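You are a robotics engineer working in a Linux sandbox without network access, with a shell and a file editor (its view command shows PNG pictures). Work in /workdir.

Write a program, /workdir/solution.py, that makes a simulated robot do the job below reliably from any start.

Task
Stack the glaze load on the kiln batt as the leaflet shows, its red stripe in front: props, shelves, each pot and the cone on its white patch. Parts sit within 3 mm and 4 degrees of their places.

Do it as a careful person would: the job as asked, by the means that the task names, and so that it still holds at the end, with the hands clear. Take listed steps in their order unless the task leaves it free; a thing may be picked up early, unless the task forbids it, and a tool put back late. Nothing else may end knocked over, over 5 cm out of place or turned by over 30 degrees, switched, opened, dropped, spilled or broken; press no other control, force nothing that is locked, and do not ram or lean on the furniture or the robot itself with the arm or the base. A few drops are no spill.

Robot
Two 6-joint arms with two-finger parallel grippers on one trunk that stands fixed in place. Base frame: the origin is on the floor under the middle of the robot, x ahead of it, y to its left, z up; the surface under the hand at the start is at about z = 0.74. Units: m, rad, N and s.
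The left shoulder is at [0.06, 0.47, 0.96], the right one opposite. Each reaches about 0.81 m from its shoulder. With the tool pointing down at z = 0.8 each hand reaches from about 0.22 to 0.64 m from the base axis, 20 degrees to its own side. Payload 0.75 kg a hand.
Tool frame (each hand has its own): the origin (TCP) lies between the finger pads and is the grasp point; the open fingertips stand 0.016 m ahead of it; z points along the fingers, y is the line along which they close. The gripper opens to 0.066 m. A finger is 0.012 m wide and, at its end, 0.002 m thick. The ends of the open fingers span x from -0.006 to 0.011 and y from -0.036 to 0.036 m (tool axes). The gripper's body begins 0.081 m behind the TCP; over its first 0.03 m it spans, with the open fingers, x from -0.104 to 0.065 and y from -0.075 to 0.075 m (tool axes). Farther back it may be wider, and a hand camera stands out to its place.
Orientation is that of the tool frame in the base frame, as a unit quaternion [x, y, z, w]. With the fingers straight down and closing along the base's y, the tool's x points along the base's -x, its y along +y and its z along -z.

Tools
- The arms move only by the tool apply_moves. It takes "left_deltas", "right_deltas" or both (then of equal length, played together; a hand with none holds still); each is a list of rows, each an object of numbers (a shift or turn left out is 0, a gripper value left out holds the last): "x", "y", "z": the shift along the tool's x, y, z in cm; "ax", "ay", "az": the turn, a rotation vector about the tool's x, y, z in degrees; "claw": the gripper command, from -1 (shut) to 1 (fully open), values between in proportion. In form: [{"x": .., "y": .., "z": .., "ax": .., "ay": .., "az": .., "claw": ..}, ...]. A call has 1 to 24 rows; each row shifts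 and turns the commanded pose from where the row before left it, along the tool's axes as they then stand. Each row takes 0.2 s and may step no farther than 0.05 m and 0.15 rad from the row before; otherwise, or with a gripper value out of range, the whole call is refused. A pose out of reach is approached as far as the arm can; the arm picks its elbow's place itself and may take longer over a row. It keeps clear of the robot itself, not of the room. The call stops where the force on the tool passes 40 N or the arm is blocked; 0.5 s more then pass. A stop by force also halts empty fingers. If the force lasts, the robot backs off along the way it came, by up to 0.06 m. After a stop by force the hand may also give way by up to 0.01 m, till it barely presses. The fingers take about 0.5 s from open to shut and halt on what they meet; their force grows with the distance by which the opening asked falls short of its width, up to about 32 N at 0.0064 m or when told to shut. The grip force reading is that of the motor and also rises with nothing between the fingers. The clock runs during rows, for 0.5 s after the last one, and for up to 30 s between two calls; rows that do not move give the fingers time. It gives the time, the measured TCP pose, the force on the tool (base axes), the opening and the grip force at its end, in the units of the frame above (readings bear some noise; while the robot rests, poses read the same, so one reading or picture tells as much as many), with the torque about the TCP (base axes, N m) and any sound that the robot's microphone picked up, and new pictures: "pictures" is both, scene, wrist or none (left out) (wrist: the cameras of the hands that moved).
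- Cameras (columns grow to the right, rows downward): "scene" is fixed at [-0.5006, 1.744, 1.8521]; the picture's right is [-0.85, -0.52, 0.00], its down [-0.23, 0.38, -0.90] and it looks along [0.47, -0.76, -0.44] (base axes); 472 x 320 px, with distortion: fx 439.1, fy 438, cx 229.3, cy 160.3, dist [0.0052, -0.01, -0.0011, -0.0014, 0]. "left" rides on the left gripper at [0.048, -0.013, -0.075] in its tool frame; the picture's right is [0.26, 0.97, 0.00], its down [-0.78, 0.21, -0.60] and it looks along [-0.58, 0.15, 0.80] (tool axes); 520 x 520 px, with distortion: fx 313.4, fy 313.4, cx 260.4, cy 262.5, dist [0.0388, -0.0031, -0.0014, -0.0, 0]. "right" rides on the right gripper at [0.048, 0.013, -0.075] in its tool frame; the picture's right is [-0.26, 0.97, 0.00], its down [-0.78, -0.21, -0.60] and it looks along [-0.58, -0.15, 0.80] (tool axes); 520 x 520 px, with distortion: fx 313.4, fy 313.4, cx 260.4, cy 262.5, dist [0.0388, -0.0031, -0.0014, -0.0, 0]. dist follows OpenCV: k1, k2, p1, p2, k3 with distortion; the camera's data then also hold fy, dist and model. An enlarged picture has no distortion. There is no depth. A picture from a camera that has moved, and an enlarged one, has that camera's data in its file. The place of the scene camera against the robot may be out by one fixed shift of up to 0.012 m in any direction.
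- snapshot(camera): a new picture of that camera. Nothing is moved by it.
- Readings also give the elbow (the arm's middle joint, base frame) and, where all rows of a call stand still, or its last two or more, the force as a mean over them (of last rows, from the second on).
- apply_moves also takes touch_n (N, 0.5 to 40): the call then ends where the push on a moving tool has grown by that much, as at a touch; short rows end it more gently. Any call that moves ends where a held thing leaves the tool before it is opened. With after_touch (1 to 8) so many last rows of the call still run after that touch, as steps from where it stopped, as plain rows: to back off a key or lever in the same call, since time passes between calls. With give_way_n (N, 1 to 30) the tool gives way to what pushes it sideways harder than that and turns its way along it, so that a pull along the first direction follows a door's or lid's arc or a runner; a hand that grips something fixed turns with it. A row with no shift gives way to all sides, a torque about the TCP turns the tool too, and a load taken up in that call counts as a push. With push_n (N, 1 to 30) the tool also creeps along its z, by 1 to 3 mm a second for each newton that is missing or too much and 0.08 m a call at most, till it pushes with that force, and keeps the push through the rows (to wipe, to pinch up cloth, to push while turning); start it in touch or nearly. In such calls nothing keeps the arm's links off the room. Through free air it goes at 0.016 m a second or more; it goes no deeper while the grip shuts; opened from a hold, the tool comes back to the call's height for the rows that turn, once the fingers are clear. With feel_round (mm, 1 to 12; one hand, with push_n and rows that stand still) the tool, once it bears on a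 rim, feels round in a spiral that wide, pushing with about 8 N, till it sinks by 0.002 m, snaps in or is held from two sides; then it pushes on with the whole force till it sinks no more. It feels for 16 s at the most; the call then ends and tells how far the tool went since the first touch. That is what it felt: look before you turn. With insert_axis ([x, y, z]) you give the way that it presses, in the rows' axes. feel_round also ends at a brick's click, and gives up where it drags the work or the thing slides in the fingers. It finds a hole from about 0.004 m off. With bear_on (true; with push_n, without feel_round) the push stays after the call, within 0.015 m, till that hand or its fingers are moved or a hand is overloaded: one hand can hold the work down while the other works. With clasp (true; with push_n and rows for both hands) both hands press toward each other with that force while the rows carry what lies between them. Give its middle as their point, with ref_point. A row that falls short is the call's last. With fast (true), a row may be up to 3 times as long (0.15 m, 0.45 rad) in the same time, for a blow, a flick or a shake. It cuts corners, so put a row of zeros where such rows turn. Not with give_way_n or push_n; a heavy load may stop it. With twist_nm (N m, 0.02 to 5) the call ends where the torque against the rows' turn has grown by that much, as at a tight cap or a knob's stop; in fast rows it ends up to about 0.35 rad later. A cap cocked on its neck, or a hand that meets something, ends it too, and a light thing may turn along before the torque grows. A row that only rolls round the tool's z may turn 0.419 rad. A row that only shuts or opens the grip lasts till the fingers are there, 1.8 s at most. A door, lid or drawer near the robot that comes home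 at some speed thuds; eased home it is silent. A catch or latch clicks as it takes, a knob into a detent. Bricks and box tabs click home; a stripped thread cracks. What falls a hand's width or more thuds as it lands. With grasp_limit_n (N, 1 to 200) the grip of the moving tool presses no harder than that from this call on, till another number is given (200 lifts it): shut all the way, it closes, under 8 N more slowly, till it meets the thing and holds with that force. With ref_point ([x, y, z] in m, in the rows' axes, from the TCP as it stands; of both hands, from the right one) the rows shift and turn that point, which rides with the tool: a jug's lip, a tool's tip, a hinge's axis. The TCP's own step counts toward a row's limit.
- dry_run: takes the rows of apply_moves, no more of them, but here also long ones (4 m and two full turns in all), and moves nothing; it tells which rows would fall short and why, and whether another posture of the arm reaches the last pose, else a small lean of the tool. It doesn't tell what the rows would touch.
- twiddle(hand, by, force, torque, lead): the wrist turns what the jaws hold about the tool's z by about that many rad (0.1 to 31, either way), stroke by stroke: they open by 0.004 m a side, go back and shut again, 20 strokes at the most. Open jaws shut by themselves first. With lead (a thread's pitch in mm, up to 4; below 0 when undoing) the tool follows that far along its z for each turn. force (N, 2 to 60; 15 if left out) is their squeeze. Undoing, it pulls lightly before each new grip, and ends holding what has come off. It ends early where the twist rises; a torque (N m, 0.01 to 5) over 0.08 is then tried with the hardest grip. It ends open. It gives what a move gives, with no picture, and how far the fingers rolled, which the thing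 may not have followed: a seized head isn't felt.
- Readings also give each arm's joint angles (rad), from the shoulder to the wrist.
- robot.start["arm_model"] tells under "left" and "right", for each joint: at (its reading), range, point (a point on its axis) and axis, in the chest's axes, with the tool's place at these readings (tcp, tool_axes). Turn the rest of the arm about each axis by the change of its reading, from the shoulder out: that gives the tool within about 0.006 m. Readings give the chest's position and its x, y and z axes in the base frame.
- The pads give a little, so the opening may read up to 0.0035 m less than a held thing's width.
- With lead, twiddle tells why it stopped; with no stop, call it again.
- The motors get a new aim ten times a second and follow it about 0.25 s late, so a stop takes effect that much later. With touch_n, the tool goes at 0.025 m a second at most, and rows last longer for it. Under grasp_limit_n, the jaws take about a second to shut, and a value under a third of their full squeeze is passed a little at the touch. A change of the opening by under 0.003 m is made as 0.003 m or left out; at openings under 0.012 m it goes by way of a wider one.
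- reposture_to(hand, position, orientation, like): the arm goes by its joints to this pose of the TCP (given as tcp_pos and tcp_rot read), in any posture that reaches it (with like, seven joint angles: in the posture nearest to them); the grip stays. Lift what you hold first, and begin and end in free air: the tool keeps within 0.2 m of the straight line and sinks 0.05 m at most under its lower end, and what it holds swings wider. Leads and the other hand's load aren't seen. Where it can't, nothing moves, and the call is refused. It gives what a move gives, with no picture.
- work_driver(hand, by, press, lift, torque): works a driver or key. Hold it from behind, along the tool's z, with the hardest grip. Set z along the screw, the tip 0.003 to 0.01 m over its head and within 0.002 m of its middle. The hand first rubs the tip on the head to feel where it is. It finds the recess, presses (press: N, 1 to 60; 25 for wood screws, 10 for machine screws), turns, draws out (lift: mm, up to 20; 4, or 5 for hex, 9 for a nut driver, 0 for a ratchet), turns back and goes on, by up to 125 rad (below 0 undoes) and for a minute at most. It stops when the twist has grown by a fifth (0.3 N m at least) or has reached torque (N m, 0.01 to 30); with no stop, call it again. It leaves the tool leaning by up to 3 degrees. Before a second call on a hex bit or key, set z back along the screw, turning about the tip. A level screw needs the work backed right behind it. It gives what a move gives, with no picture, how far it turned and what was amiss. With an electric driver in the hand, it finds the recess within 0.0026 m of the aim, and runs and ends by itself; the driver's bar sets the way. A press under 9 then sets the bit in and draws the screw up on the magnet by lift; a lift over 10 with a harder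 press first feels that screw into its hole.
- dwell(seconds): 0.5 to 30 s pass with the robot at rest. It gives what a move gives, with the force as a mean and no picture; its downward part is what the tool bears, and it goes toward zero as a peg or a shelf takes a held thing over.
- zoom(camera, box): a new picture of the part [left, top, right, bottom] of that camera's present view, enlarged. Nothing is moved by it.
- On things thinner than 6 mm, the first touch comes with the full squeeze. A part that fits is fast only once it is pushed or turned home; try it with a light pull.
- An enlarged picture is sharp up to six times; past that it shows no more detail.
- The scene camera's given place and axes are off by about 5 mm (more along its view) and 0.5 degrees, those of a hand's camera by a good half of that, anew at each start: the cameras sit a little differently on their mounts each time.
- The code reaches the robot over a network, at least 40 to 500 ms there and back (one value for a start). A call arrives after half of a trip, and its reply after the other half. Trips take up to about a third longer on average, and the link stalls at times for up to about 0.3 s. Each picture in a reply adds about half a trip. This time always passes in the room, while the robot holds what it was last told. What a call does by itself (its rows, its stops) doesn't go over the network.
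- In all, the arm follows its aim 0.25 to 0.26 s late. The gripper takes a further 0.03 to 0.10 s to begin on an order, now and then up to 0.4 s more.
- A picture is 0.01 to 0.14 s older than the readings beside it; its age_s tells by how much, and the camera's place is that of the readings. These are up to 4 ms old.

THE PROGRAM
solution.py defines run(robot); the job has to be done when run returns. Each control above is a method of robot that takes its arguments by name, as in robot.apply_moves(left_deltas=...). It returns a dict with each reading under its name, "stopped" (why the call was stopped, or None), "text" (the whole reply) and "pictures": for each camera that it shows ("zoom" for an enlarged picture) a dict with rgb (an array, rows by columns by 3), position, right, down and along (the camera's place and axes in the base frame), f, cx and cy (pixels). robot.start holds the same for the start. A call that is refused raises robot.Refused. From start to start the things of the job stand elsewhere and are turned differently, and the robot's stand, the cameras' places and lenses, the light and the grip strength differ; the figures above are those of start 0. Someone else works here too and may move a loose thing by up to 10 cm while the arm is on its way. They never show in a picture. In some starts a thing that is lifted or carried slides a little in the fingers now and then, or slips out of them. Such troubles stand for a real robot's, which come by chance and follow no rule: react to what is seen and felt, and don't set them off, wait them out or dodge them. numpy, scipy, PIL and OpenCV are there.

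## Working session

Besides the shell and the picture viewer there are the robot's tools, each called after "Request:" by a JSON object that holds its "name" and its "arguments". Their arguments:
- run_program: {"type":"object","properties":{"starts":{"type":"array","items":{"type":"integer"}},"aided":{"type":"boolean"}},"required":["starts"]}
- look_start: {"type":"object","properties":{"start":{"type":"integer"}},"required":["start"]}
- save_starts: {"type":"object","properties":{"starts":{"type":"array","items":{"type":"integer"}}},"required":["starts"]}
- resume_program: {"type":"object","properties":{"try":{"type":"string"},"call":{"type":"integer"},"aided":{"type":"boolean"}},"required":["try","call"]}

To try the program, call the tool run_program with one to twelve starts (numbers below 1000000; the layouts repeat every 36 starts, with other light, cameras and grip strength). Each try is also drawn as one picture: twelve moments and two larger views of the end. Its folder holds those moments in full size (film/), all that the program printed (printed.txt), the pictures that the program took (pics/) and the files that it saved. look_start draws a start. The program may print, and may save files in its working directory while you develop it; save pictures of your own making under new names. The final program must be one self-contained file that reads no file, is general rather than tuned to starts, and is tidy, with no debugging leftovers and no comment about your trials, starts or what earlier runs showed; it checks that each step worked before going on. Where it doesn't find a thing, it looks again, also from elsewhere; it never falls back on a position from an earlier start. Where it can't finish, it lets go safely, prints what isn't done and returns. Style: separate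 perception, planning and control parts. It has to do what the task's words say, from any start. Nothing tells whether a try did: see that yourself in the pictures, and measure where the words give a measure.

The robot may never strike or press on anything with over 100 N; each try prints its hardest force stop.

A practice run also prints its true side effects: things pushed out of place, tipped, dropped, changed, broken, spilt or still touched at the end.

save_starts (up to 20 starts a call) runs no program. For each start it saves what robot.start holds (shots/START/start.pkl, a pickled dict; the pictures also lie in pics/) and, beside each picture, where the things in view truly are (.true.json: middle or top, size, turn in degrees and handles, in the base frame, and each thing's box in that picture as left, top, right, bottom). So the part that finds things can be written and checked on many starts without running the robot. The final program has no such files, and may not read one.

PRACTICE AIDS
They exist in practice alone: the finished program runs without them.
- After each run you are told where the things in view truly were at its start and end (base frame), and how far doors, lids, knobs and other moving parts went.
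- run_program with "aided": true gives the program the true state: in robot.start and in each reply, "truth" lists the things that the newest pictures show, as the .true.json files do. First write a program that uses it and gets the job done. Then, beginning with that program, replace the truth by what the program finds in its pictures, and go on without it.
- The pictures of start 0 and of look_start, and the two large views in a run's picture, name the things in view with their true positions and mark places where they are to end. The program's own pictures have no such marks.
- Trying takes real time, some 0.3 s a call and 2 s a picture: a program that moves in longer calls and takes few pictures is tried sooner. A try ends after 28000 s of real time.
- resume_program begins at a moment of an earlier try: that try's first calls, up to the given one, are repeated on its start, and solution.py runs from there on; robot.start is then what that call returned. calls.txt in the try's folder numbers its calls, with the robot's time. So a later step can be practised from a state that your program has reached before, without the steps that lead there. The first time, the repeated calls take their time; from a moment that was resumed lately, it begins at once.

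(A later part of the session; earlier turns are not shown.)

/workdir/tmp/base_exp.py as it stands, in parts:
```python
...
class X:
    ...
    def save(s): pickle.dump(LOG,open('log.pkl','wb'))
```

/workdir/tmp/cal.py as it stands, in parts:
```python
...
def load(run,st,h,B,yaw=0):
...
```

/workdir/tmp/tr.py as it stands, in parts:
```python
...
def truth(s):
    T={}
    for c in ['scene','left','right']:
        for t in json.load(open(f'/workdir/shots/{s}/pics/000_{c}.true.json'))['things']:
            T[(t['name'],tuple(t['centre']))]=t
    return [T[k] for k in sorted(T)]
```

```bash
cd /workdir; ls -d runs/010*; du -sh runs; df -h . | tail -1; cat > tmp/m2.py <<'E'
import pickle,numpy as np,cv2,glob,sys
from PIL import Image
def sheet(ims,cols,size,path='/workdir/tmp/a.png'):
    ims=[cv2.resize(np.ascontiguousarray(i),(size,size),interpolation=cv2.INTER_AREA) for i in ims]; ims+=[ims[0]*0]*(-len(ims)%cols)
    Image.fromarray(np.vstack([np.hstack(ims[i:i+cols]) for i in range(0,len(ims),cols)])).save(path)
E
python3 - <<'E'
import sys; sys.path.insert(0,'tmp')
from m2 import *
st,P,T=pickle.load(open('runs/010_start6/log.pkl','rb'))
print([p[:2] for p in P])
sheet([r['pictures'][h]['rgb'][::-1,::-1] for h,t,r in P if t!='batt'],5,380)
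E
```

```text
runs/010_start11
runs/010_start13
runs/010_start22
runs/010_start24
runs/010_start30
runs/010_start33
runs/010_start4
runs/010_start6
runs/010_start8
runs/010_start9
505M	runs
/dev/vda        252G  2.0G   80G   3% /
[('left', 'survey'), ('left', 'survey'), ('left', 'survey'), ('left', 'survey'), ('left', 'batt'), ('left', 'batt'), ('left', 'batt'), ('left', 'batt'), ('left', 'near kiln prop'), ('left', 'near half shelf'), ('left', 'near half shelf'), ('right', 'survey'), ('right', 'survey'), ('right', 'survey'), ('right', 'survey'), ('right', 'batt'), ('right', 'batt'), ('right', 'batt'), ('right', 'near pink tea cup'), ('right', 'near green tea cup'), ('right', 'near blue bud vase'), ('right', 'near yellow bud vase'), ('right', 'near purple ink pot'), ('right', 'near ink pot lid'), ('right', 'near witness cone')]
```

View /workdir/tmp/a.png

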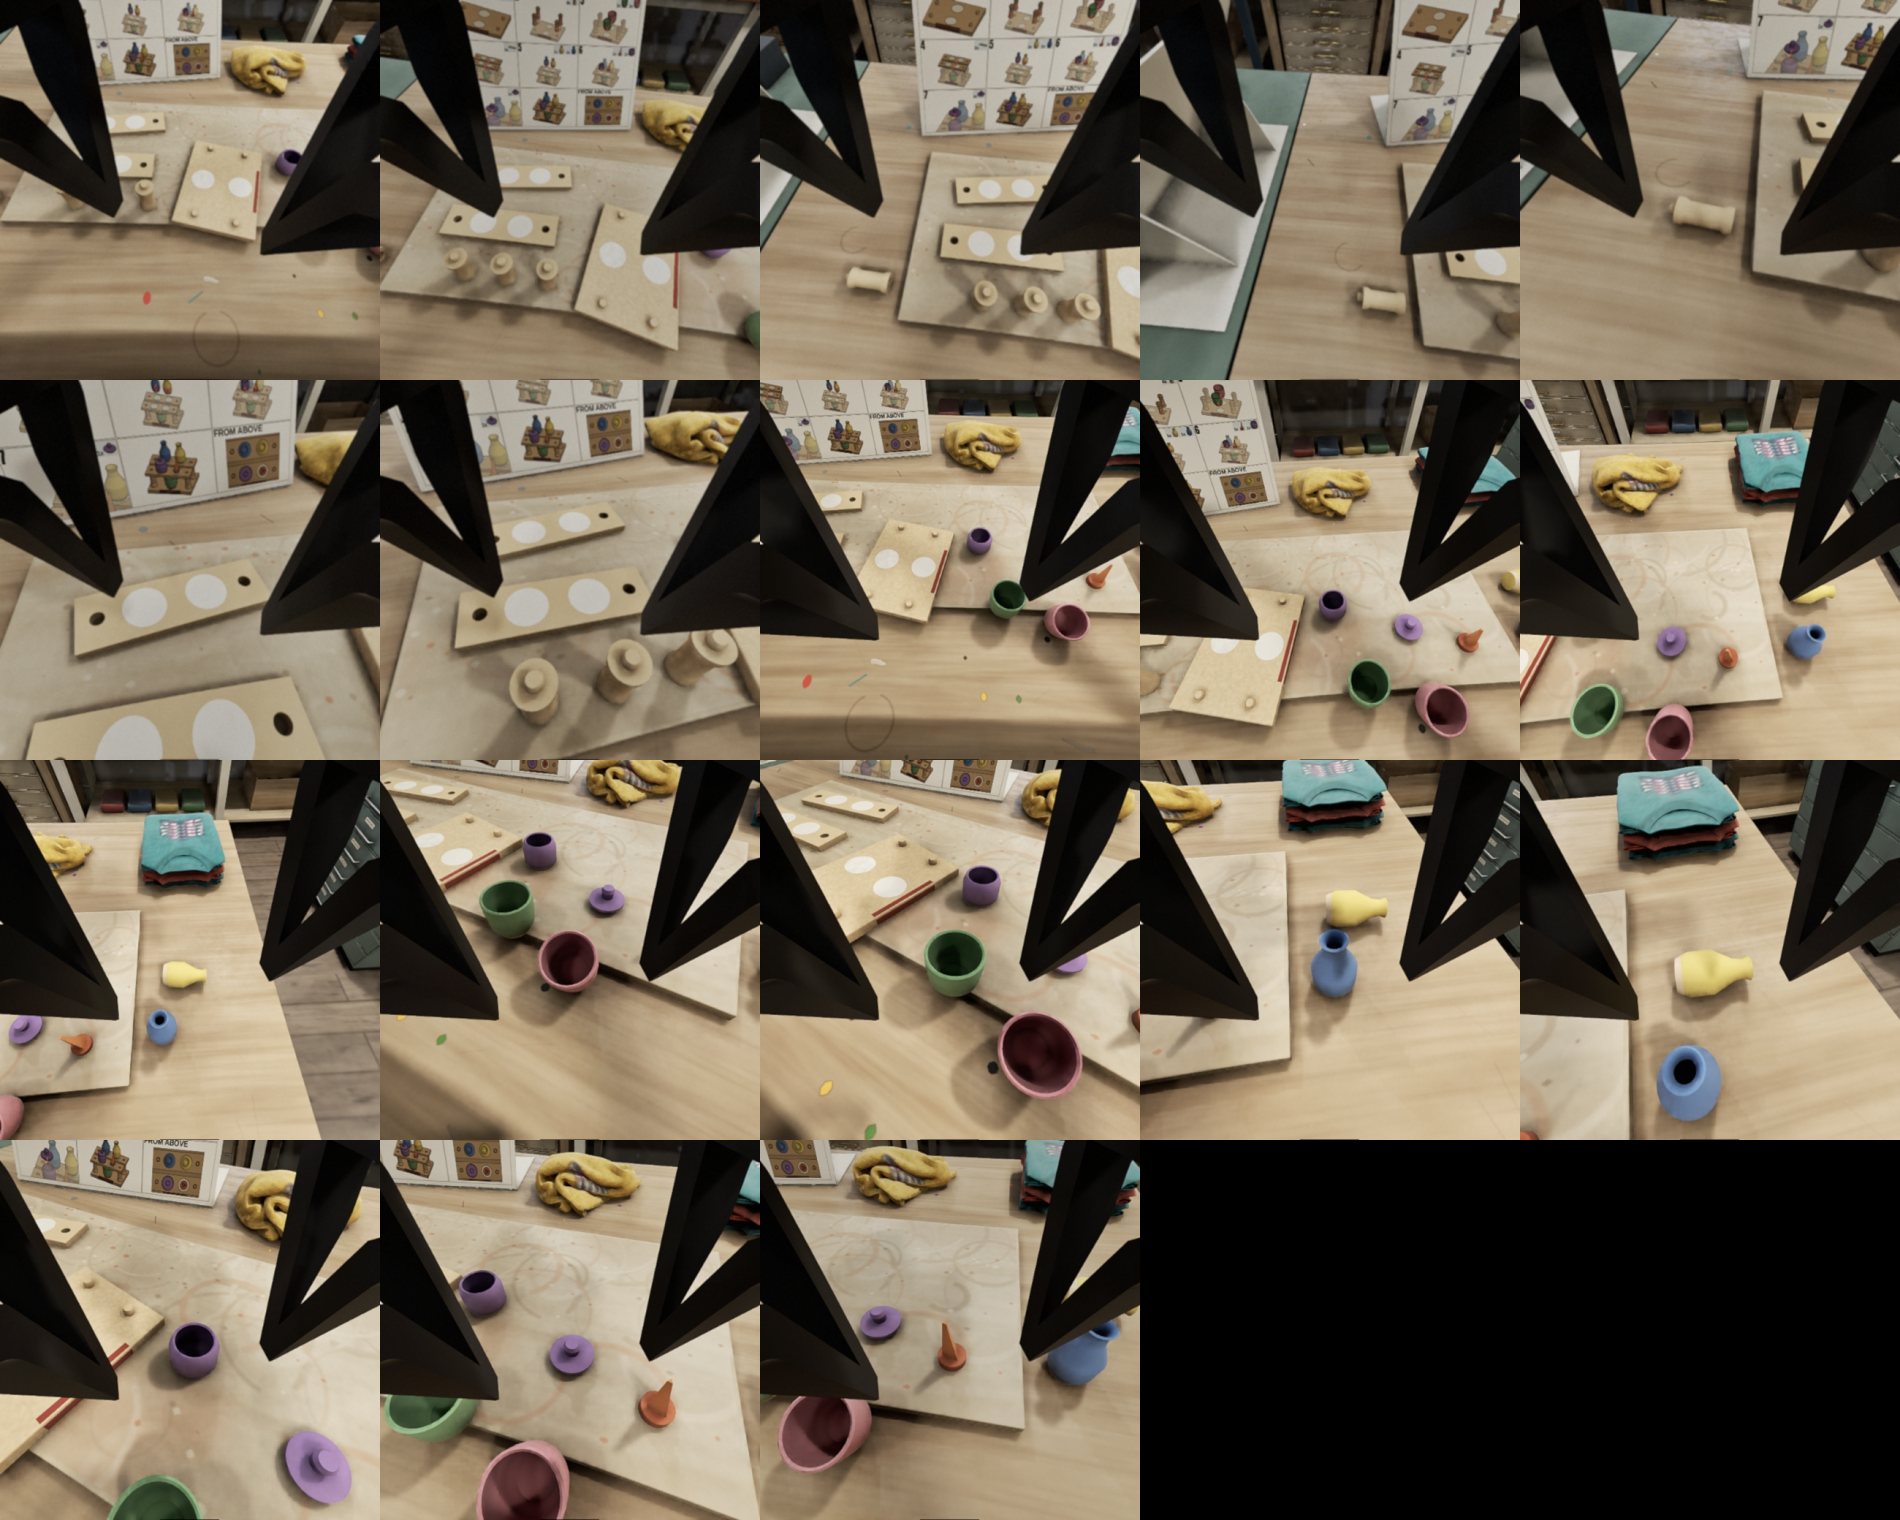

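```bash
cd /workdir; ls; cat src/00_head.py; ls tmp runs
```

```text
pics
runs
shots
solution.py
src
start0
tmp
"""Stack the glaze load on the kiln batt as its leaflet shows.

The file has five parts: geometry, the things of the job, perception, planning and control.
Lengths are in metres, angles in radians, and poses are 4 x 4 matrices.
"""
import itertools
from dataclasses import dataclass, field

import cv2
import numpy as np
from scipy import ndimage
from scipy.spatial.transform import Rotation

MM = 0.001
DEG = np.pi / 180
UP = np.array([0.0, 0.0, 1.0])
HANDS = ("left", "right")


# ======================================================================================
# Geometry
# ======================================================================================

def pose(position=(0, 0, 0), rotation=None):
    matrix = np.eye(4)
    matrix[:3, 3] = position
    if rotation is not None:
        matrix[:3, :3] = rotation
    return matrix


def turn(axis, angle):
    """Rotation about the axis "x", "y" or "z"."""
    c, s = np.cos(angle), np.sin(angle)
    rows = {"x": [[1, 0, 0], [0, c, -s], [0, s, c]],
            "y": [[c, 0, s], [0, 1, 0], [-s, 0, c]],
            "z": [[c, -s, 0], [s, c, 0], [0, 0, 1]]}
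    return np.array(rows[axis], float)


def flat_pose(x, y, z, yaw=0.0):
    return pose((x, y, z), turn("z", yaw))


def inverse(matrix):
    rotation = matrix[:3, :3].T
    return pose(-rotation @ matrix[:3, 3], rotation)


def carry(matrix, points):
    return np.asarray(points) @ matrix[:3, :3].T + matrix[:3, 3]


def shifted(matrix, shift):
    return pose(matrix[:3, 3] + shift, matrix[:3, :3])


def from_twist(twist):
    """Pose from a shift and a rotation vector."""
    return pose(twist[:3], cv2.Rodrigues(np.array(twist[3:], float))[0])


def to_twist(matrix):
    return np.r_[matrix[:3, 3], Rotation.from_matrix(matrix[:3, :3]).as_rotvec()]


def adjoint(matrix):
    """Takes a small twist from the pose's own frame to its parent's frame."""
    rotation, out = matrix[:3, :3], np.zeros((6, 6))
    out[:3, :3] = out[3:, 3:] = rotation
    out[:3, 3:] = np.cross(matrix[:3, 3], rotation.T).T
    return out


def blend(first, second, share):
    return first @ from_twist(share * to_twist(inverse(first) @ second))


def unit(vectors):
    return vectors / np.maximum(np.linalg.norm(vectors, axis=-1, keepdims=True), 1e-12)


def wrap(angle, period=2 * np.pi):
    return (angle + period / 2) % period - period / 2


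def yaw_of(matrix):
    return np.arctan2(matrix[1, 0], matrix[0, 0])


def tilt_of(matrix):
    return np.arccos(np.clip(matrix[2, 2], -1, 1))


def tool_rotation(heading, lean=0.0):
    """Fingers down, then leant so that they point toward the heading; they close level."""
    return turn("z", heading) @ turn("y", np.pi - lean)


class Kinematics:
    """One arm: a base turn, a shoulder, an elbow and a spherical wrist."""

    LOW = np.array([-1.3, -1.2, 0.36, -1.9, 0.22, -2.85])
    HIGH = np.array([1.3, 1.20, 2.70, 1.9, 2.12, 2.85])

    def __init__(self, model, chest):
        joints = [0, 1, 3, 4, 5, 6]
        points, axes = np.array(model["point"])[joints], np.array(model["axis"])[joints]
        mirror = np.sign(axes[0, 2])
        self.signs = np.array([mirror, 1, 1, mirror, 1, mirror])
        self.joints = joints
        self.shoulder = points[1] + chest
        upper = points[2] - points[1]
        self.upper = np.linalg.norm(upper)
        self.crank = np.arccos(upper[2] / self.upper) - model["at"][1]
        self.fore = np.linalg.norm(points[4] - points[2])
        self.hand = np.linalg.norm(np.array(model["tcp"]) - points[4])

    def frames(self, angles):
        """The tool's pose, with a point on each joint's axis and the axes themselves."""
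        base = turn("z", angles[0])
        elbow = self.shoulder + base @ turn("y", angles[1] + self.crank)[:, 2] * self.upper
        fore = base @ turn("y", angles[1] + angles[2])
        wrist = elbow + fore[:, 2] * self.fore
        rolled = fore @ turn("z", angles[3])
        tool = rolled @ turn("y", angles[4]) @ turn("z", angles[5])
        points = np.array([self.shoulder, self.shoulder, elbow, wrist, wrist, wrist])
        axes = np.array([UP, base[:, 1], base[:, 1], fore[:, 2], rolled[:, 1], tool[:, 2]])
        return pose(wrist + tool[:, 2] * self.hand, tool), points, axes

    def forward(self, angles):
        return self.frames(angles)[0]

    def jacobian(self, angles, point=None):
        """Shift of a point on the tool and turn of the tool (base axes) for each joint."""
        tool, points, axes = self.frames(angles)
        point = tool[:3, 3] if point is None else point
        return np.vstack([np.cross(axes, point - points).T, axes.T])

    def solve(self, tool):
        """Joint angles with the elbow up, or None where the wrist can't get there."""
        wrist = tool[:3, 3] - tool[:3, 2] * self.hand - self.shoulder
        span = np.linalg.norm(wrist)
        cosine = (span ** 2 - self.upper ** 2 - self.fore ** 2) / (2 * self.upper * self.fore)
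        if abs(cosine) > 1:
            return None
        bend = np.arccos(cosine)
        rise = np.arctan2(self.fore * np.sin(bend), self.upper + self.fore * cosine)
        base = np.arctan2(wrist[1], wrist[0])
        shoulder = np.arccos(wrist[2] / span) - rise - self.crank
        elbow = bend + self.crank
        rest = (turn("z", base) @ turn("y", shoulder + elbow)).T @ tool[:3, :3]
        return np.array([base, shoulder, elbow, np.arctan2(rest[1, 2], rest[0, 2]),
                         np.arccos(np.clip(rest[2, 2], -1, 1)),
                         np.arctan2(rest[2, 1], -rest[2, 0])])

    def margin(self, angles):
        """How far the joints stay from their limits; below zero the posture is no good."""
        return -1.0 if angles is None else min((angles - self.LOW).min(), (self.HIGH - angles).min())

    def read(self, reply, hand):
        """Motor angles from a reply, sharpened by the finer reading of the tool's place."""
        angles = np.array(reply[f"{hand}_joint angles"])[self.joints] * self.signs
        jacobian = self.jacobian(angles)[:3] / (0.1 * MM)
        miss = (reply[f"{hand}_tcp_pos"] - self.forward(angles)[:3, 3]) / (0.1 * MM)
        return angles + np.linalg.solve(jacobian.T @ jacobian + np.eye(6) / 0.0006 ** 2,
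                                        jacobian.T @ miss)
runs:
002_start1
004_start0
005_start7
006_start7
007_start7
008_start14
008_start3
008_start7
009_start3
010_start11
010_start13
010_start22
010_start24
010_start30
010_start33
010_start4
010_start6
010_start8
010_start9

tmp:
a.png
arm_exp.py
b.png
base_exp.py
bfit.py
cal.py
kin.py
lag.py
m2.py
mont.py
plotj.py
tr.py
```

```bash
cd /workdir; cat tmp/arm_exp.py | sed -n '/^class Arm/,$p'; echo -----; cat tmp/bfit.py; echo -----; cat tmp/cal.py; echo ----; cat tmp/tr.py tmp/m2.py
```

```text
class Arm:
    LAG=np.array([[-.25,-.25,-.8,-.3,-.3,-.3],[.25,1.6,.6,.3,.5,.4]])*DEG
    def __init__(s,robot,h):
        s.robot=robot;s.hand=h;st=robot.start
        s.k=Kinematics(st['arm_model'][h],np.array(st['chest position'])); s.q=s.k.read(st,h); s.c=s.q.copy()
    def send(s,cs,tag,still=0,pic=False):
        rows=[];c0=s.c;q0=s.q
        for c in cs:
            a=s.c; n=1
            while True:
                P=[s.k.forward(a+(c-a)*i/n) for i in range(n+1)]
                D=[to_twist(inverse(P[i])@P[i+1]) for i in range(n)]
                if max(np.linalg.norm(d[:3])/.048 for d in D)<1 and max(np.linalg.norm(d[3:])/.145 for d in D)<1: break
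                n+=1
            rows+=[dict(zip(('x','y','z','ax','ay','az'),np.r_[d[:3]*100,d[3:]/DEG].tolist())) for d in D]; s.c=c
        rows+=[{}]*still
        while rows:
            r=s.robot.apply_moves(**{s.hand+'_deltas':rows[:24]},pictures='wrist' if pic and len(rows)<=24 else 'none'); rows=rows[24:]
        if r['stopped'] or 'reach' in r['text']: print(r['stopped'],[l for l in r['text'].split('\n') if 'reach' in l])
        s.q=s.k.read(r,s.hand); s.r=r
        LOG.append(dict(h=s.hand,tag=tag,c0=c0,q0=q0,c=s.c.copy(),q=s.q.copy(),r=r))
    def follow(s,qs,tag,**kw):
        cs=[];c=s.c.copy();q=s.q
        for g in qs:
            e=g-q; c=np.where(e>.1*DEG,g-s.LAG[0],np.where(e<-.1*DEG,g-s.LAG[1],c)); q=np.where(abs(e)>.1*DEG,g,q); cs.append(c)
        s.send(cs,tag,**kw); LOG[-1]['g']=qs[-1]
-----
import numpy as np,cv2,pickle,sys
from scipy.spatial.transform import Rotation as Rot
from scipy.ndimage import map_coordinates
def proj(p,X):
    x=X[:,:2]/X[:,2:]; k=p.get('dist',np.zeros(5)); r2=(x**2).sum(1,keepdims=True)
    d=x*(1+k[0]*r2+k[1]*r2**2); a,b=x[:,:1],x[:,1:]
    d=d+np.c_[2*k[2]*a*b+k[3]*(r2+2*a*a),k[2]*(r2+2*b*b)+2*k[3]*a*b]
    return d*[p['f'],p.get('fy',p['f'])]+[p['cx'],p['cy']]
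def circ(c,r,n):
    a=np.arange(n)*2*np.pi/n; d=np.c_[np.cos(a),np.sin(a),0*a]; return np.array(c)+r*d,d
def line(a,b,nrm,n):
    t=(np.arange(n)+.5)[:,None]/n; return np.array(a)*(1-t)+np.array(b)*t,np.tile(nrm,(n,1))
G0=np.array([35,21,35,75,8,4.5,-67,-61,45,68,93.])
def batt(g=G0):
    px,pr,gx,gy,gh,gr,s0,s1,sy,hx,hy=g/1000
    C=[]
    for s in(-1,1):
        C.append((*circ([s*px,0,0],pr,40),0))
        for t in(-1,1): C.append((*circ([s*gx,t*gy,gh],gr,12),2))
        C.append((*line([s0,s*sy,0],[s1,s*sy,0],[0,s,0],3),1))
        C.append((*line([s*hx,-hy,0],[s*hx,hy,0],[s,0,0],24),3))
        C.append((*line([-hx,s*hy,0],[hx,s*hy,0],[0,s,0],18),3))
    C.append((*line([s0,-sy,0],[s0,sy,0],[-1,0,0],16),1)); C.append((*line([s1,-sy,0],[s1,sy,0],[1,0,0],16),1))
    return np.vstack([c[0] for c in C]),np.vstack([c[1] for c in C]),np.concatenate([[c[2]]*len(c[0]) for c in C])
W=np.array([[-.5,0,1.],[1,-1,-.3],[.5,.5,.5],[.7,.4,-.6]])
def corr(p,R,t,X,N,K,rad):
    im=cv2.GaussianBlur(p['rgb'].astype(np.float32),(0,0),0.7 if rad<6 else 1.2)
    u=proj(p,X@R.T+t); Tn=np.cross([0,0,1],N); tg=proj(p,(X+Tn*1e-4)@R.T+t)-u; n=np.c_[tg[:,1],-tg[:,0]]; n/=np.linalg.norm(n,axis=1,keepdims=True)
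    n*=np.sign(((proj(p,(X+N*1e-4)@R.T+t)-u)*n).sum(1))[:,None]
    s=np.arange(-rad-2,rad+2.1,1.); q=(u[:,None]+s[None,:,None]*n[:,None]).astype(np.float32)
    c=cv2.remap(im,q,None,cv2.INTER_LINEAR); dark=(c.max(2)<60)
    g=((c[:,:-2]-c[:,2:])*W[K][:,None]).sum(2); g[dark[:,:-2]|dark[:,2:]]=0
    k=(g*np.exp(-(s[1:-1]/rad/1.5)**2))[:,1:-1].argmax(1)+1; i=np.arange(len(k)); a,b,c_=g[i,k-1],g[i,k],g[i,k+1]
    off=s[1:-1][k]+np.clip(.5*(a-c_)/np.minimum(a-2*b+c_,-1e-6),-.5,.5)
    ok=(b>np.array([12,20,6,5])[K])&~dark[i,np.maximum(k-2,0)]&~dark[i,np.minimum(k+4,len(s)-1)]
    return u+off[:,None]*n,n,ok
def fit(p,R,t,g=G0,rads=(25,16,10,6,4,3,2,2)):
    X,N,K=batt(g)
    for rad in rads:
        e,n,ok=corr(p,R,t,X,N,K,rad)
        w0=ok*np.array([1,1,.5,.3])[K]*(1 if rad<8 else K<2)
        for it in range(4):
            r=((proj(p,X@R.T+t)-e)*n).sum(1); Jm=[]
            for j in range(6):
                d=np.zeros(6); d[j]=1e-6
                Jm.append((((proj(p,(X@Rot.from_rotvec(d[3:]).as_matrix().T+d[:3])@R.T+t)-e)*n).sum(1)-r)/1e-6)
            Jm=np.array(Jm).T; w=w0/(1+(r/(rad*.25))**2)
            d=-np.linalg.solve(Jm.T@(Jm*w[:,None])+np.diag([1e4]*3+[300*rad]*3),Jm.T@(r*w)); t=t+R@d[:3]; R=R@Rot.from_rotvec(d[3:]).as_matrix()
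    return R,t,(e,n,w,r,K)
def init(p,B,yaw=0):
    Rc=np.array([p['right'],p['down'],p['along']]); Rc=Rot.from_matrix(Rc).as_matrix()
    return Rc@Rot.from_euler('z',yaw,degrees=True).as_matrix(),Rc@(B-p['position'])
if __name__=='__main__':
    L=pickle.load(open('runs/006_start7/log.pkl','rb')); B=np.array([.505,.15,.766])
    D=[]
    for h,tag,p,Q,r in L:
        if tag!='batt' or h!='left': continue
        pc=r['pictures'][h]; R0,t0=init(pc,B); R,t,(e,n,w,res,K)=fit(pc,R0,t0)
        q=(abs(res)<.7)[(K<2)&(w>0)].sum()
        dR=Rot.from_matrix(R.T@R0); cam=B-R.T@t; tcp=cam+dR.apply(np.array(r[h+'_tcp_pos'])-pc['position'])
        print(len(D),q,np.degrees(r[h+'_joint angles'])[[0,1,3,4,5,6]].round(0),'rot',np.degrees(dR.as_rotvec()).round(2),'tool',np.degrees(Rot.from_quat(r[h+'_tcp_rot']).inv().apply(dR.as_rotvec())).round(2),'tcp',((tcp-r[h+'_tcp_pos'])*1000).round(1))
        D.append((pc,R,t,e,n,w,q))
    from scipy.optimize import least_squares
    D=[d for d in D if d[-1]>80]
    def f(x):
        X=batt(np.r_[35,x[:10]])[0]
        return np.concatenate([((proj(d[0],(X@Rot.from_rotvec(x[13+6*i:16+6*i]).as_matrix().T+x[10+6*i:13+6*i]*.001)@d[1].T+d[2])-d[3])*d[4]).sum(1)*np.sqrt(d[5]) for i,d in enumerate(D)])
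    o=least_squares(f,np.r_[G0[1:],np.zeros(6*len(D))],max_nfev=6); print(o.x[:10].round(2),G0)
-----
import sys; sys.path.insert(0,'tmp')
from bfit import *; from kin import *
from scipy.optimize import least_squares
def load(run,st,h,B,yaw=0):
    L=pickle.load(open(run+'/log.pkl','rb')); K=Kin(pickle.load(open(f'shots/{st}/start.pkl','rb'))['arm_model'][h])
    g=np.array([35,21.47,35.06,76.01,7.5,4.53,-67.55,-61.72,46.03,69.02,94.63])*34.3/35
    D=[]
    for hh,tag,p,Q,r in L:
        if tag!='batt' or hh!=h: continue
        pc=r['pictures'][h]; R0,t0=init(pc,B,yaw); R,t,(e,n,w,res,Kk)=fit(pc,R0,t0,g)
        if (abs(res)<.7)[(Kk<2)&(w>0)].sum()<80: continue
        D.append(dict(pc=pc,R0=R0,t0=t0,R=R,t=t,e=e,n=n,w=w,q=np.array(r[h+'_joint angles'])[J],tcp=np.array(r[h+'_tcp_pos']),qc=K.ik(p,Rot.from_quat(Q).as_matrix(),np.array(r[h+'_joint angles'])[J])))
    return K,D,batt(g)[0]
def basis(K,d):
    p,R,Jm=K.fk(d['q'],True); p=d['tcp']; cols={}
    # gravity torque proxy: masses at tcp-ish, wrist, elbow
    w=p-0.2*R[:,2]; tau=np.array([np.cross(Jm[3:,j],(0))@[0,0,0] if 0 else 0 for j in range(6)],float)
    hand=p-0.11*R[:,2]-0.01*R[:,0]
    for j in range(6): tau[j]=-(Jm[:3,j]+np.cross(Jm[3:,j],hand-p))[2]
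    for j in range(6):
        cols[f'o{j}']=Jm[:,j]*.01745
        if j in(1,2,3,4): cols[f'g{j}']=Jm[:,j]*tau[j]/[0,.4,.3,.05,.05][j]*.01745
        cols[f'b{j}']=Jm[:,j]*np.tanh(tau[j]/.005)*.01745
        cols[f'd{j}']=Jm[:,j]*np.sign(d['qc'][j]-d['q'][j]+[0,.012,0,0,0,0][j])*.01745
        cols[f's{j}']=Jm[:,j]*np.sin(d['q'][j])*.01745; cols[f'c{j}']=Jm[:,j]*np.cos(d['q'][j])*.01745
    for k in range(3):
        cols[f't{k}']=np.r_[R[:,k]*.001,0,0,0]; cols[f'r{k}']=np.r_[np.cross(R[:,k],p-d['pc']['position']),R[:,k]]*.01745
        cols[f'T{k}']=np.r_[np.eye(3)[k]*.001,0,0,0]; cols[f'R{k}']=np.r_[np.cross(np.eye(3)[k],p-K.pt[1]),np.eye(3)[k]]*.01745
    return cols
def solve(K,D,X,B,names,yaw=0,show=True,sig=None):
    A=[np.array([basis(K,d)[n] for n in names]).T for d in D]
    sig=np.array([3. if n[0] in'tT' else 2. for n in names]) if sig is None else sig
    Rb=Rot.from_euler('z',yaw,degrees=True).as_matrix()
    def pose(d,a,x):
        tw=a@x; Q=Rot.from_rotvec(tw[3:]).as_matrix(); cam=d['tcp']+tw[:3]+Q@(d['pc']['position']-d['tcp'])
        Rc=d['R0']@Rb.T@Q.T; return Rc@Rb,Rc@(B-cam)
    def f(x):
        o=[x/sig]
        for d,a in zip(D,A):
            R,t=pose(d,a,x); o.append(((proj(d['pc'],X@R.T+t)-d['e'])*d['n']).sum(1)*np.sqrt(d['w'])*.3)
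        return np.concatenate(o)
    o=least_squares(f,np.zeros(len(names)))
    er=[];et=[]
    for d,a in zip(D,A):
        R,t=pose(d,a,o.x); er.append(np.degrees(Rot.from_matrix(R.T@d['R']).as_rotvec())); et.append(R.T@(t-d['t'])*1000)
    print('cost %.0f'%o.cost,'rot rms',np.std(er,0).round(2),'batt pos rms mm',np.sqrt(np.mean(np.square(et),0)).round(2))
    if show: print('   ',' '.join(f'{n}={v:.2f}' for n,v in zip(names,o.x)))
    return o.cost
O=[f'o{j}' for j in range(6)]; T=['t0','t1','t2','r0','r1','r2']; W_=['T0','T1','T2']; G=['g1','g2','g3','g4']
if __name__=='__main__':
    B=np.array([.505,.15,.766]); K,D,X=load('runs/006_start7',7,'left',B)
    solve(K,D,X,B,O); solve(K,D,X,B,O+T); solve(K,D,X,B,O+T+G); solve(K,D,X,B,O+T+G+W_); solve(K,D,X,B,O+T+G+W_+['R0','R1'])
    solve(K,D,X,B,O+T+G+W_+['b3','b4','b5']); solve(K,D,X,B,O+T+G+W_+[f'd{j}' for j in range(6)]); solve(K,D,X,B,O+T+G+W_+[f'{c}{j}' for j in range(6) for c in 'sc'])
----
import json,pickle,os
def truth(s):
    T={}
    for c in ['scene','left','right']:
        for t in json.load(open(f'/workdir/shots/{s}/pics/000_{c}.true.json'))['things']:
            T[(t['name'],tuple(t['centre']))]=t
    return [T[k] for k in sorted(T)]
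import pickle,numpy as np,cv2,glob,sys
from PIL import Image
def sheet(ims,cols,size,path='/workdir/tmp/a.png'):
    ims=[cv2.resize(np.ascontiguousarray(i),(size,size),interpolation=cv2.INTER_AREA) for i in ims]; ims+=[ims[0]*0]*(-len(ims)%cols)
    Image.fromarray(np.vstack([np.hstack(ims[i:i+cols]) for i in range(0,len(ims),cols)])).save(path)
```

View /workdir/start0/pics/000_scene.png

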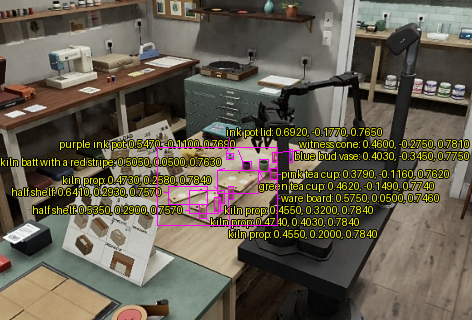

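```bash
cd /workdir; cat solution.py | sed -n '/^class Arm/,$p' | tail -60; python3 - <<'E'
import sys; sys.path.insert(0,'tmp')
from tr import truth
import json
for t in truth(0): print({k:v for k,v in t.items() if k!='box'})
print(json.load(open('shots/0/pics/000_scene.true.json')).keys())
E
```

```text
    def send(s,cs,tag,still=0,pic=False):
        rows=[];c0=s.c;q0=s.q
        for c in cs:
            a=s.c; n=1
            while True:
                P=[s.k.forward(a+(c-a)*i/n) for i in range(n+1)]
                D=[to_twist(inverse(P[i])@P[i+1]) for i in range(n)]
                if max(np.linalg.norm(d[:3])/.048 for d in D)<1 and max(np.linalg.norm(d[3:])/.145 for d in D)<1: break
                n+=1
            rows+=[dict(zip(('x','y','z','ax','ay','az'),np.r_[d[:3]*100,d[3:]/DEG].tolist())) for d in D]; s.c=c
        rows+=[{}]*still
        while rows:
            r=s.robot.apply_moves(**{s.hand+'_deltas':rows[:24]},pictures='wrist' if pic and len(rows)<=24 else 'none'); rows=rows[24:]
        if r['stopped'] or 'reach' in r['text']: print(r['stopped'],[l for l in r['text'].split('\n') if 'reach' in l])
        s.q=s.k.read(r,s.hand); s.r=r
        LOG.append(dict(h=s.hand,tag=tag,c0=c0,q0=q0,c=s.c.copy(),q=s.q.copy(),r=r))
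    def follow(s,qs,tag,**kw):
        cs=[];c=s.c.copy();q=s.q
        for g in qs:
            e=g-q; c=np.where(e>.1*DEG,g-s.LAG[0],np.where(e<-.1*DEG,g-s.LAG[1],c)); q=np.where(abs(e)>.1*DEG,g,q); cs.append(c)
        s.send(cs,tag,**kw); LOG[-1]['g']=qs[-1]
def run(robot):
    A={h:Arm(robot,h) for h in HANDS}; PICS=[]; TR={}
    def note(r):
        for t in r.get('truth',[]): TR[(t['name'],tuple(t['centre']))]=t
    note(robot.start)
    def go(h,T,tag,pic=True):
        a=A[h]; q=a.k.solve(T)
        if a.k.margin(q)<0: return False
        a.follow([q],tag,pic=pic,still=1)
        if pic: PICS.append((h,tag,a.r)); note(a.r)
        return True
    def zoom(h,tgt,size,tag):
        pc=A[h].r['pictures'][h]; v=tgt-pc['position']; z=v@pc['along']; u=np.array([v@pc['right'],v@pc['down']])/z*313.4+260
        hw=max(44,size/2/z*313+20)
        r=robot.zoom(camera=h,box=[int(max(0,u[0]-hw)),int(max(0,u[1]-hw)),int(min(520,u[0]+hw)),int(min(520,u[1]+hw))]); PICS.append((h,tag,dict(A[h].r,pictures=r['pictures'])))
    def aim(h,tgt,head,lean,dist):
        R=tool_rotation(head,lean); return pose(np.array(tgt)-R@(np.array([-.58,.15 if h=='left' else -.15,.8])*dist+[.048,-.013 if h=='left' else .013,-.075]),R)
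    def park(h): sg=1 if h=='left' else -1; go(h,pose([.30,.55*sg,1.02],tool_rotation(.3*sg)),'park',False)
    park('right')
    for h in HANDS:
        sg=1 if h=='left' else -1
        B=np.array([t['centre'] for t in TR.values() if 'batt' in t['name']][0])
        for x,y,z,hd,ln in ((.27,.1,1.02,-15,-5),(.36,.14,1.03,-10,0),(.40,.32,1.03,-10,-5),(.40,.5,1.03,-10,-5)):
            if h=='right': y-=.04
            if not go(h,pose([x,y*sg,z],tool_rotation(hd*sg*DEG,ln*DEG)),'survey'): print('no',h,x,y)
        for hd,ln in((-50,-15),(-5,5),(-85,0),(-45,20)):
            for d in(.27,.3,.34,.38,.42,.46):
                T=aim(h,B,hd*sg*DEG,ln*DEG,d)
                if T[2,3]>.9 and go(h,T,'batt'): break
        for t in list(TR.values()):
            c=np.array(t['centre'])
            if 'batt' in t['name'] or 'board' in t['name'] or 'leaf' in t['name'] or c[1]*sg<0: continue
            if 'prop' in t['name'] and t['yaw']==-90: continue
            d=c-A[h].k.shoulder; hd=np.arctan2(d[1],d[0])
            for ln in(0,10,20,30,40):
                T=aim(h,c,hd,ln*DEG,.19); T[2,3]=max(T[2,3],.875)
                if go(h,T,'near '+t['name']): break
        a=A[h]; a.follow([a.q+[0,-.3,0,0,0,0]],'up'); park(h)
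    pickle.dump((robot.start,PICS,list(TR.values())),open('log.pkl','wb'))
{'name': 'blue bud vase', 'centre': [0.403, -0.345, 0.775], 'size': [0.043, 0.043, 0.07], 'yaw': -77.0, 'tilt': 0, 'foot_top_z': [0.74, 0.81]}
{'name': 'green tea cup', 'centre': [0.462, -0.149, 0.774], 'size': [0.052, 0.049, 0.044], 'yaw': -7.0, 'tilt': 0, 'foot_top_z': [0.752, 0.796]}
{'name': 'half shelf', 'centre': [0.535, 0.29, 0.757], 'size': [0.186, 0.056, 0.01], 'yaw': -90.0, 'tilt': 0, 'foot_top_z': [0.752, 0.762]}
{'name': 'half shelf', 'centre': [0.641, 0.293, 0.757], 'size': [0.186, 0.056, 0.01], 'yaw': -113.0, 'tilt': 0, 'foot_top_z': [0.752, 0.762]}
{'name': 'ink pot lid', 'centre': [0.692, -0.177, 0.765], 'size': [0.043, 0.043, 0.026], 'yaw': -148.0, 'tilt': 0, 'foot_top_z': [0.752, 0.777]}
{'name': 'kiln batt with a red stripe', 'centre': [0.505, 0.05, 0.763], 'size': [0.186, 0.136, 0.022], 'yaw': -90.0, 'tilt': 0, 'foot_top_z': [0.752, 0.773]}
{'name': 'kiln prop', 'centre': [0.455, 0.2, 0.784], 'size': [0.028, 0.028, 0.064], 'yaw': -90.0, 'tilt': 0, 'foot_top_z': [0.752, 0.815]}
{'name': 'kiln prop', 'centre': [0.455, 0.32, 0.784], 'size': [0.028, 0.028, 0.064], 'yaw': -90.0, 'tilt': 0, 'foot_top_z': [0.752, 0.815]}
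{'name': 'kiln prop', 'centre': [0.473, 0.258, 0.784], 'size': [0.028, 0.028, 0.064], 'yaw': 67.0, 'tilt': 0, 'foot_top_z': [0.752, 0.815]}
{'name': 'kiln prop', 'centre': [0.474, 0.403, 0.784], 'size': [0.028, 0.028, 0.064], 'yaw': -72.0, 'tilt': 0, 'foot_top_z': [0.752, 0.815]}
{'name': 'pink tea cup', 'centre': [0.379, -0.116, 0.762], 'size': [0.052, 0.049, 0.044], 'yaw': -4.0, 'tilt': 0, 'foot_top_z': [0.74, 0.784]}
{'name': 'purple ink pot', 'centre': [0.547, -0.11, 0.769], 'size': [0.046, 0.045, 0.034], 'yaw': -90.0, 'tilt': 0, 'foot_top_z': [0.752, 0.786]}
{'name': 'ware board', 'centre': [0.575, 0.05, 0.746], 'size': [0.76, 0.31, 0.012], 'yaw': -90.0, 'tilt': 0, 'foot_top_z': [0.74, 0.752]}
{'name': 'witness cone', 'centre': [0.46, -0.275, 0.781], 'size': [0.028, 0.028, 0.058], 'yaw': -90.0, 'tilt': 0, 'foot_top_z': [0.752, 0.81]}
dict_keys(['time_s', 'things'])
```

```bash
cd /workdir; ls runs/002_start1 runs/002_start1/pics runs/004_start0 runs/004_start0/pics runs/007_start7 | head -70; python3 - <<'E'
import sys; sys.path.insert(0,'tmp')
from m2 import *
L=pickle.load(open('runs/007_start7/log.pkl','rb'))
print([(l[0],l[1],list(l[-1]['pictures'])) for l in L])
E
```

```text
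runs/002_start1:
pics

runs/002_start1/pics:
000_left.json
000_left.png
000_right.json
000_right.png
000_scene.json
000_scene.png

runs/004_start0:
calls.txt
film
film.png
pics
printed.txt
solution.py

runs/004_start0/pics:
000_left.json
000_left.png
000_right.json
000_right.png
000_scene.json
000_scene.png
002_left.json
002_left.png
003_zoom.json
003_zoom.png
004_zoom.json
004_zoom.png
005_zoom.json
005_zoom.png

runs/007_start7:
calls.txt
film
film.png
log.pkl
pics
printed.txt
solution.py
[('right', '', []), ('left', 'viewpeg', ['left']), ('left', 'zpeg', ['zoom']), ('left', 'viewshelf', ['left']), ('left', 'zshelf', ['zoom']), ('left', 'viewprop', ['left']), ('left', 'zprop', ['zoom']), ('left', 'viewproptop', ['left']), ('left', 'zproptop', ['zoom']), ('left', 'viewhole', ['left']), ('left', 'zhole', ['zoom']), ('left', '', []), ('right', 'viewblue bud vase', ['right']), ('right', 'zblue bud vase', ['zoom']), ('right', 'viewwitness cone', ['right']), ('right', 'zwitness cone', ['zoom']), ('right', 'viewwitness cone', ['right']), ('right', 'zwitness cone', ['zoom']), ('right', '', []), ('left', '', []), ('right', 'viewg', ['scene', 'right']), ('left', '', []), ('right', 'viewg', ['scene', 'right'])]
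```

```bash
cd /workdir; python3 - <<'E'
import sys; sys.path.insert(0,'tmp')
from m2 import *
L=pickle.load(open('runs/007_start7/log.pkl','rb'))
ims=[l[-1]['pictures']['zoom']['rgb'][::-1,::-1] for l in L if 'zoom' in l[-1]['pictures']]
sheet(ims,4,400)
ims=[np.array(Image.open(f'runs/004_start0/pics/{n}.png').convert('RGB')) for n in ('002_left','003_zoom','004_zoom','005_zoom')]
print([i.shape for i in ims])
sheet(ims,2,520,'tmp/b.png')
E
```

```text
[(520, 520, 3), (520, 520, 3), (520, 520, 3), (319, 472, 3)]
```

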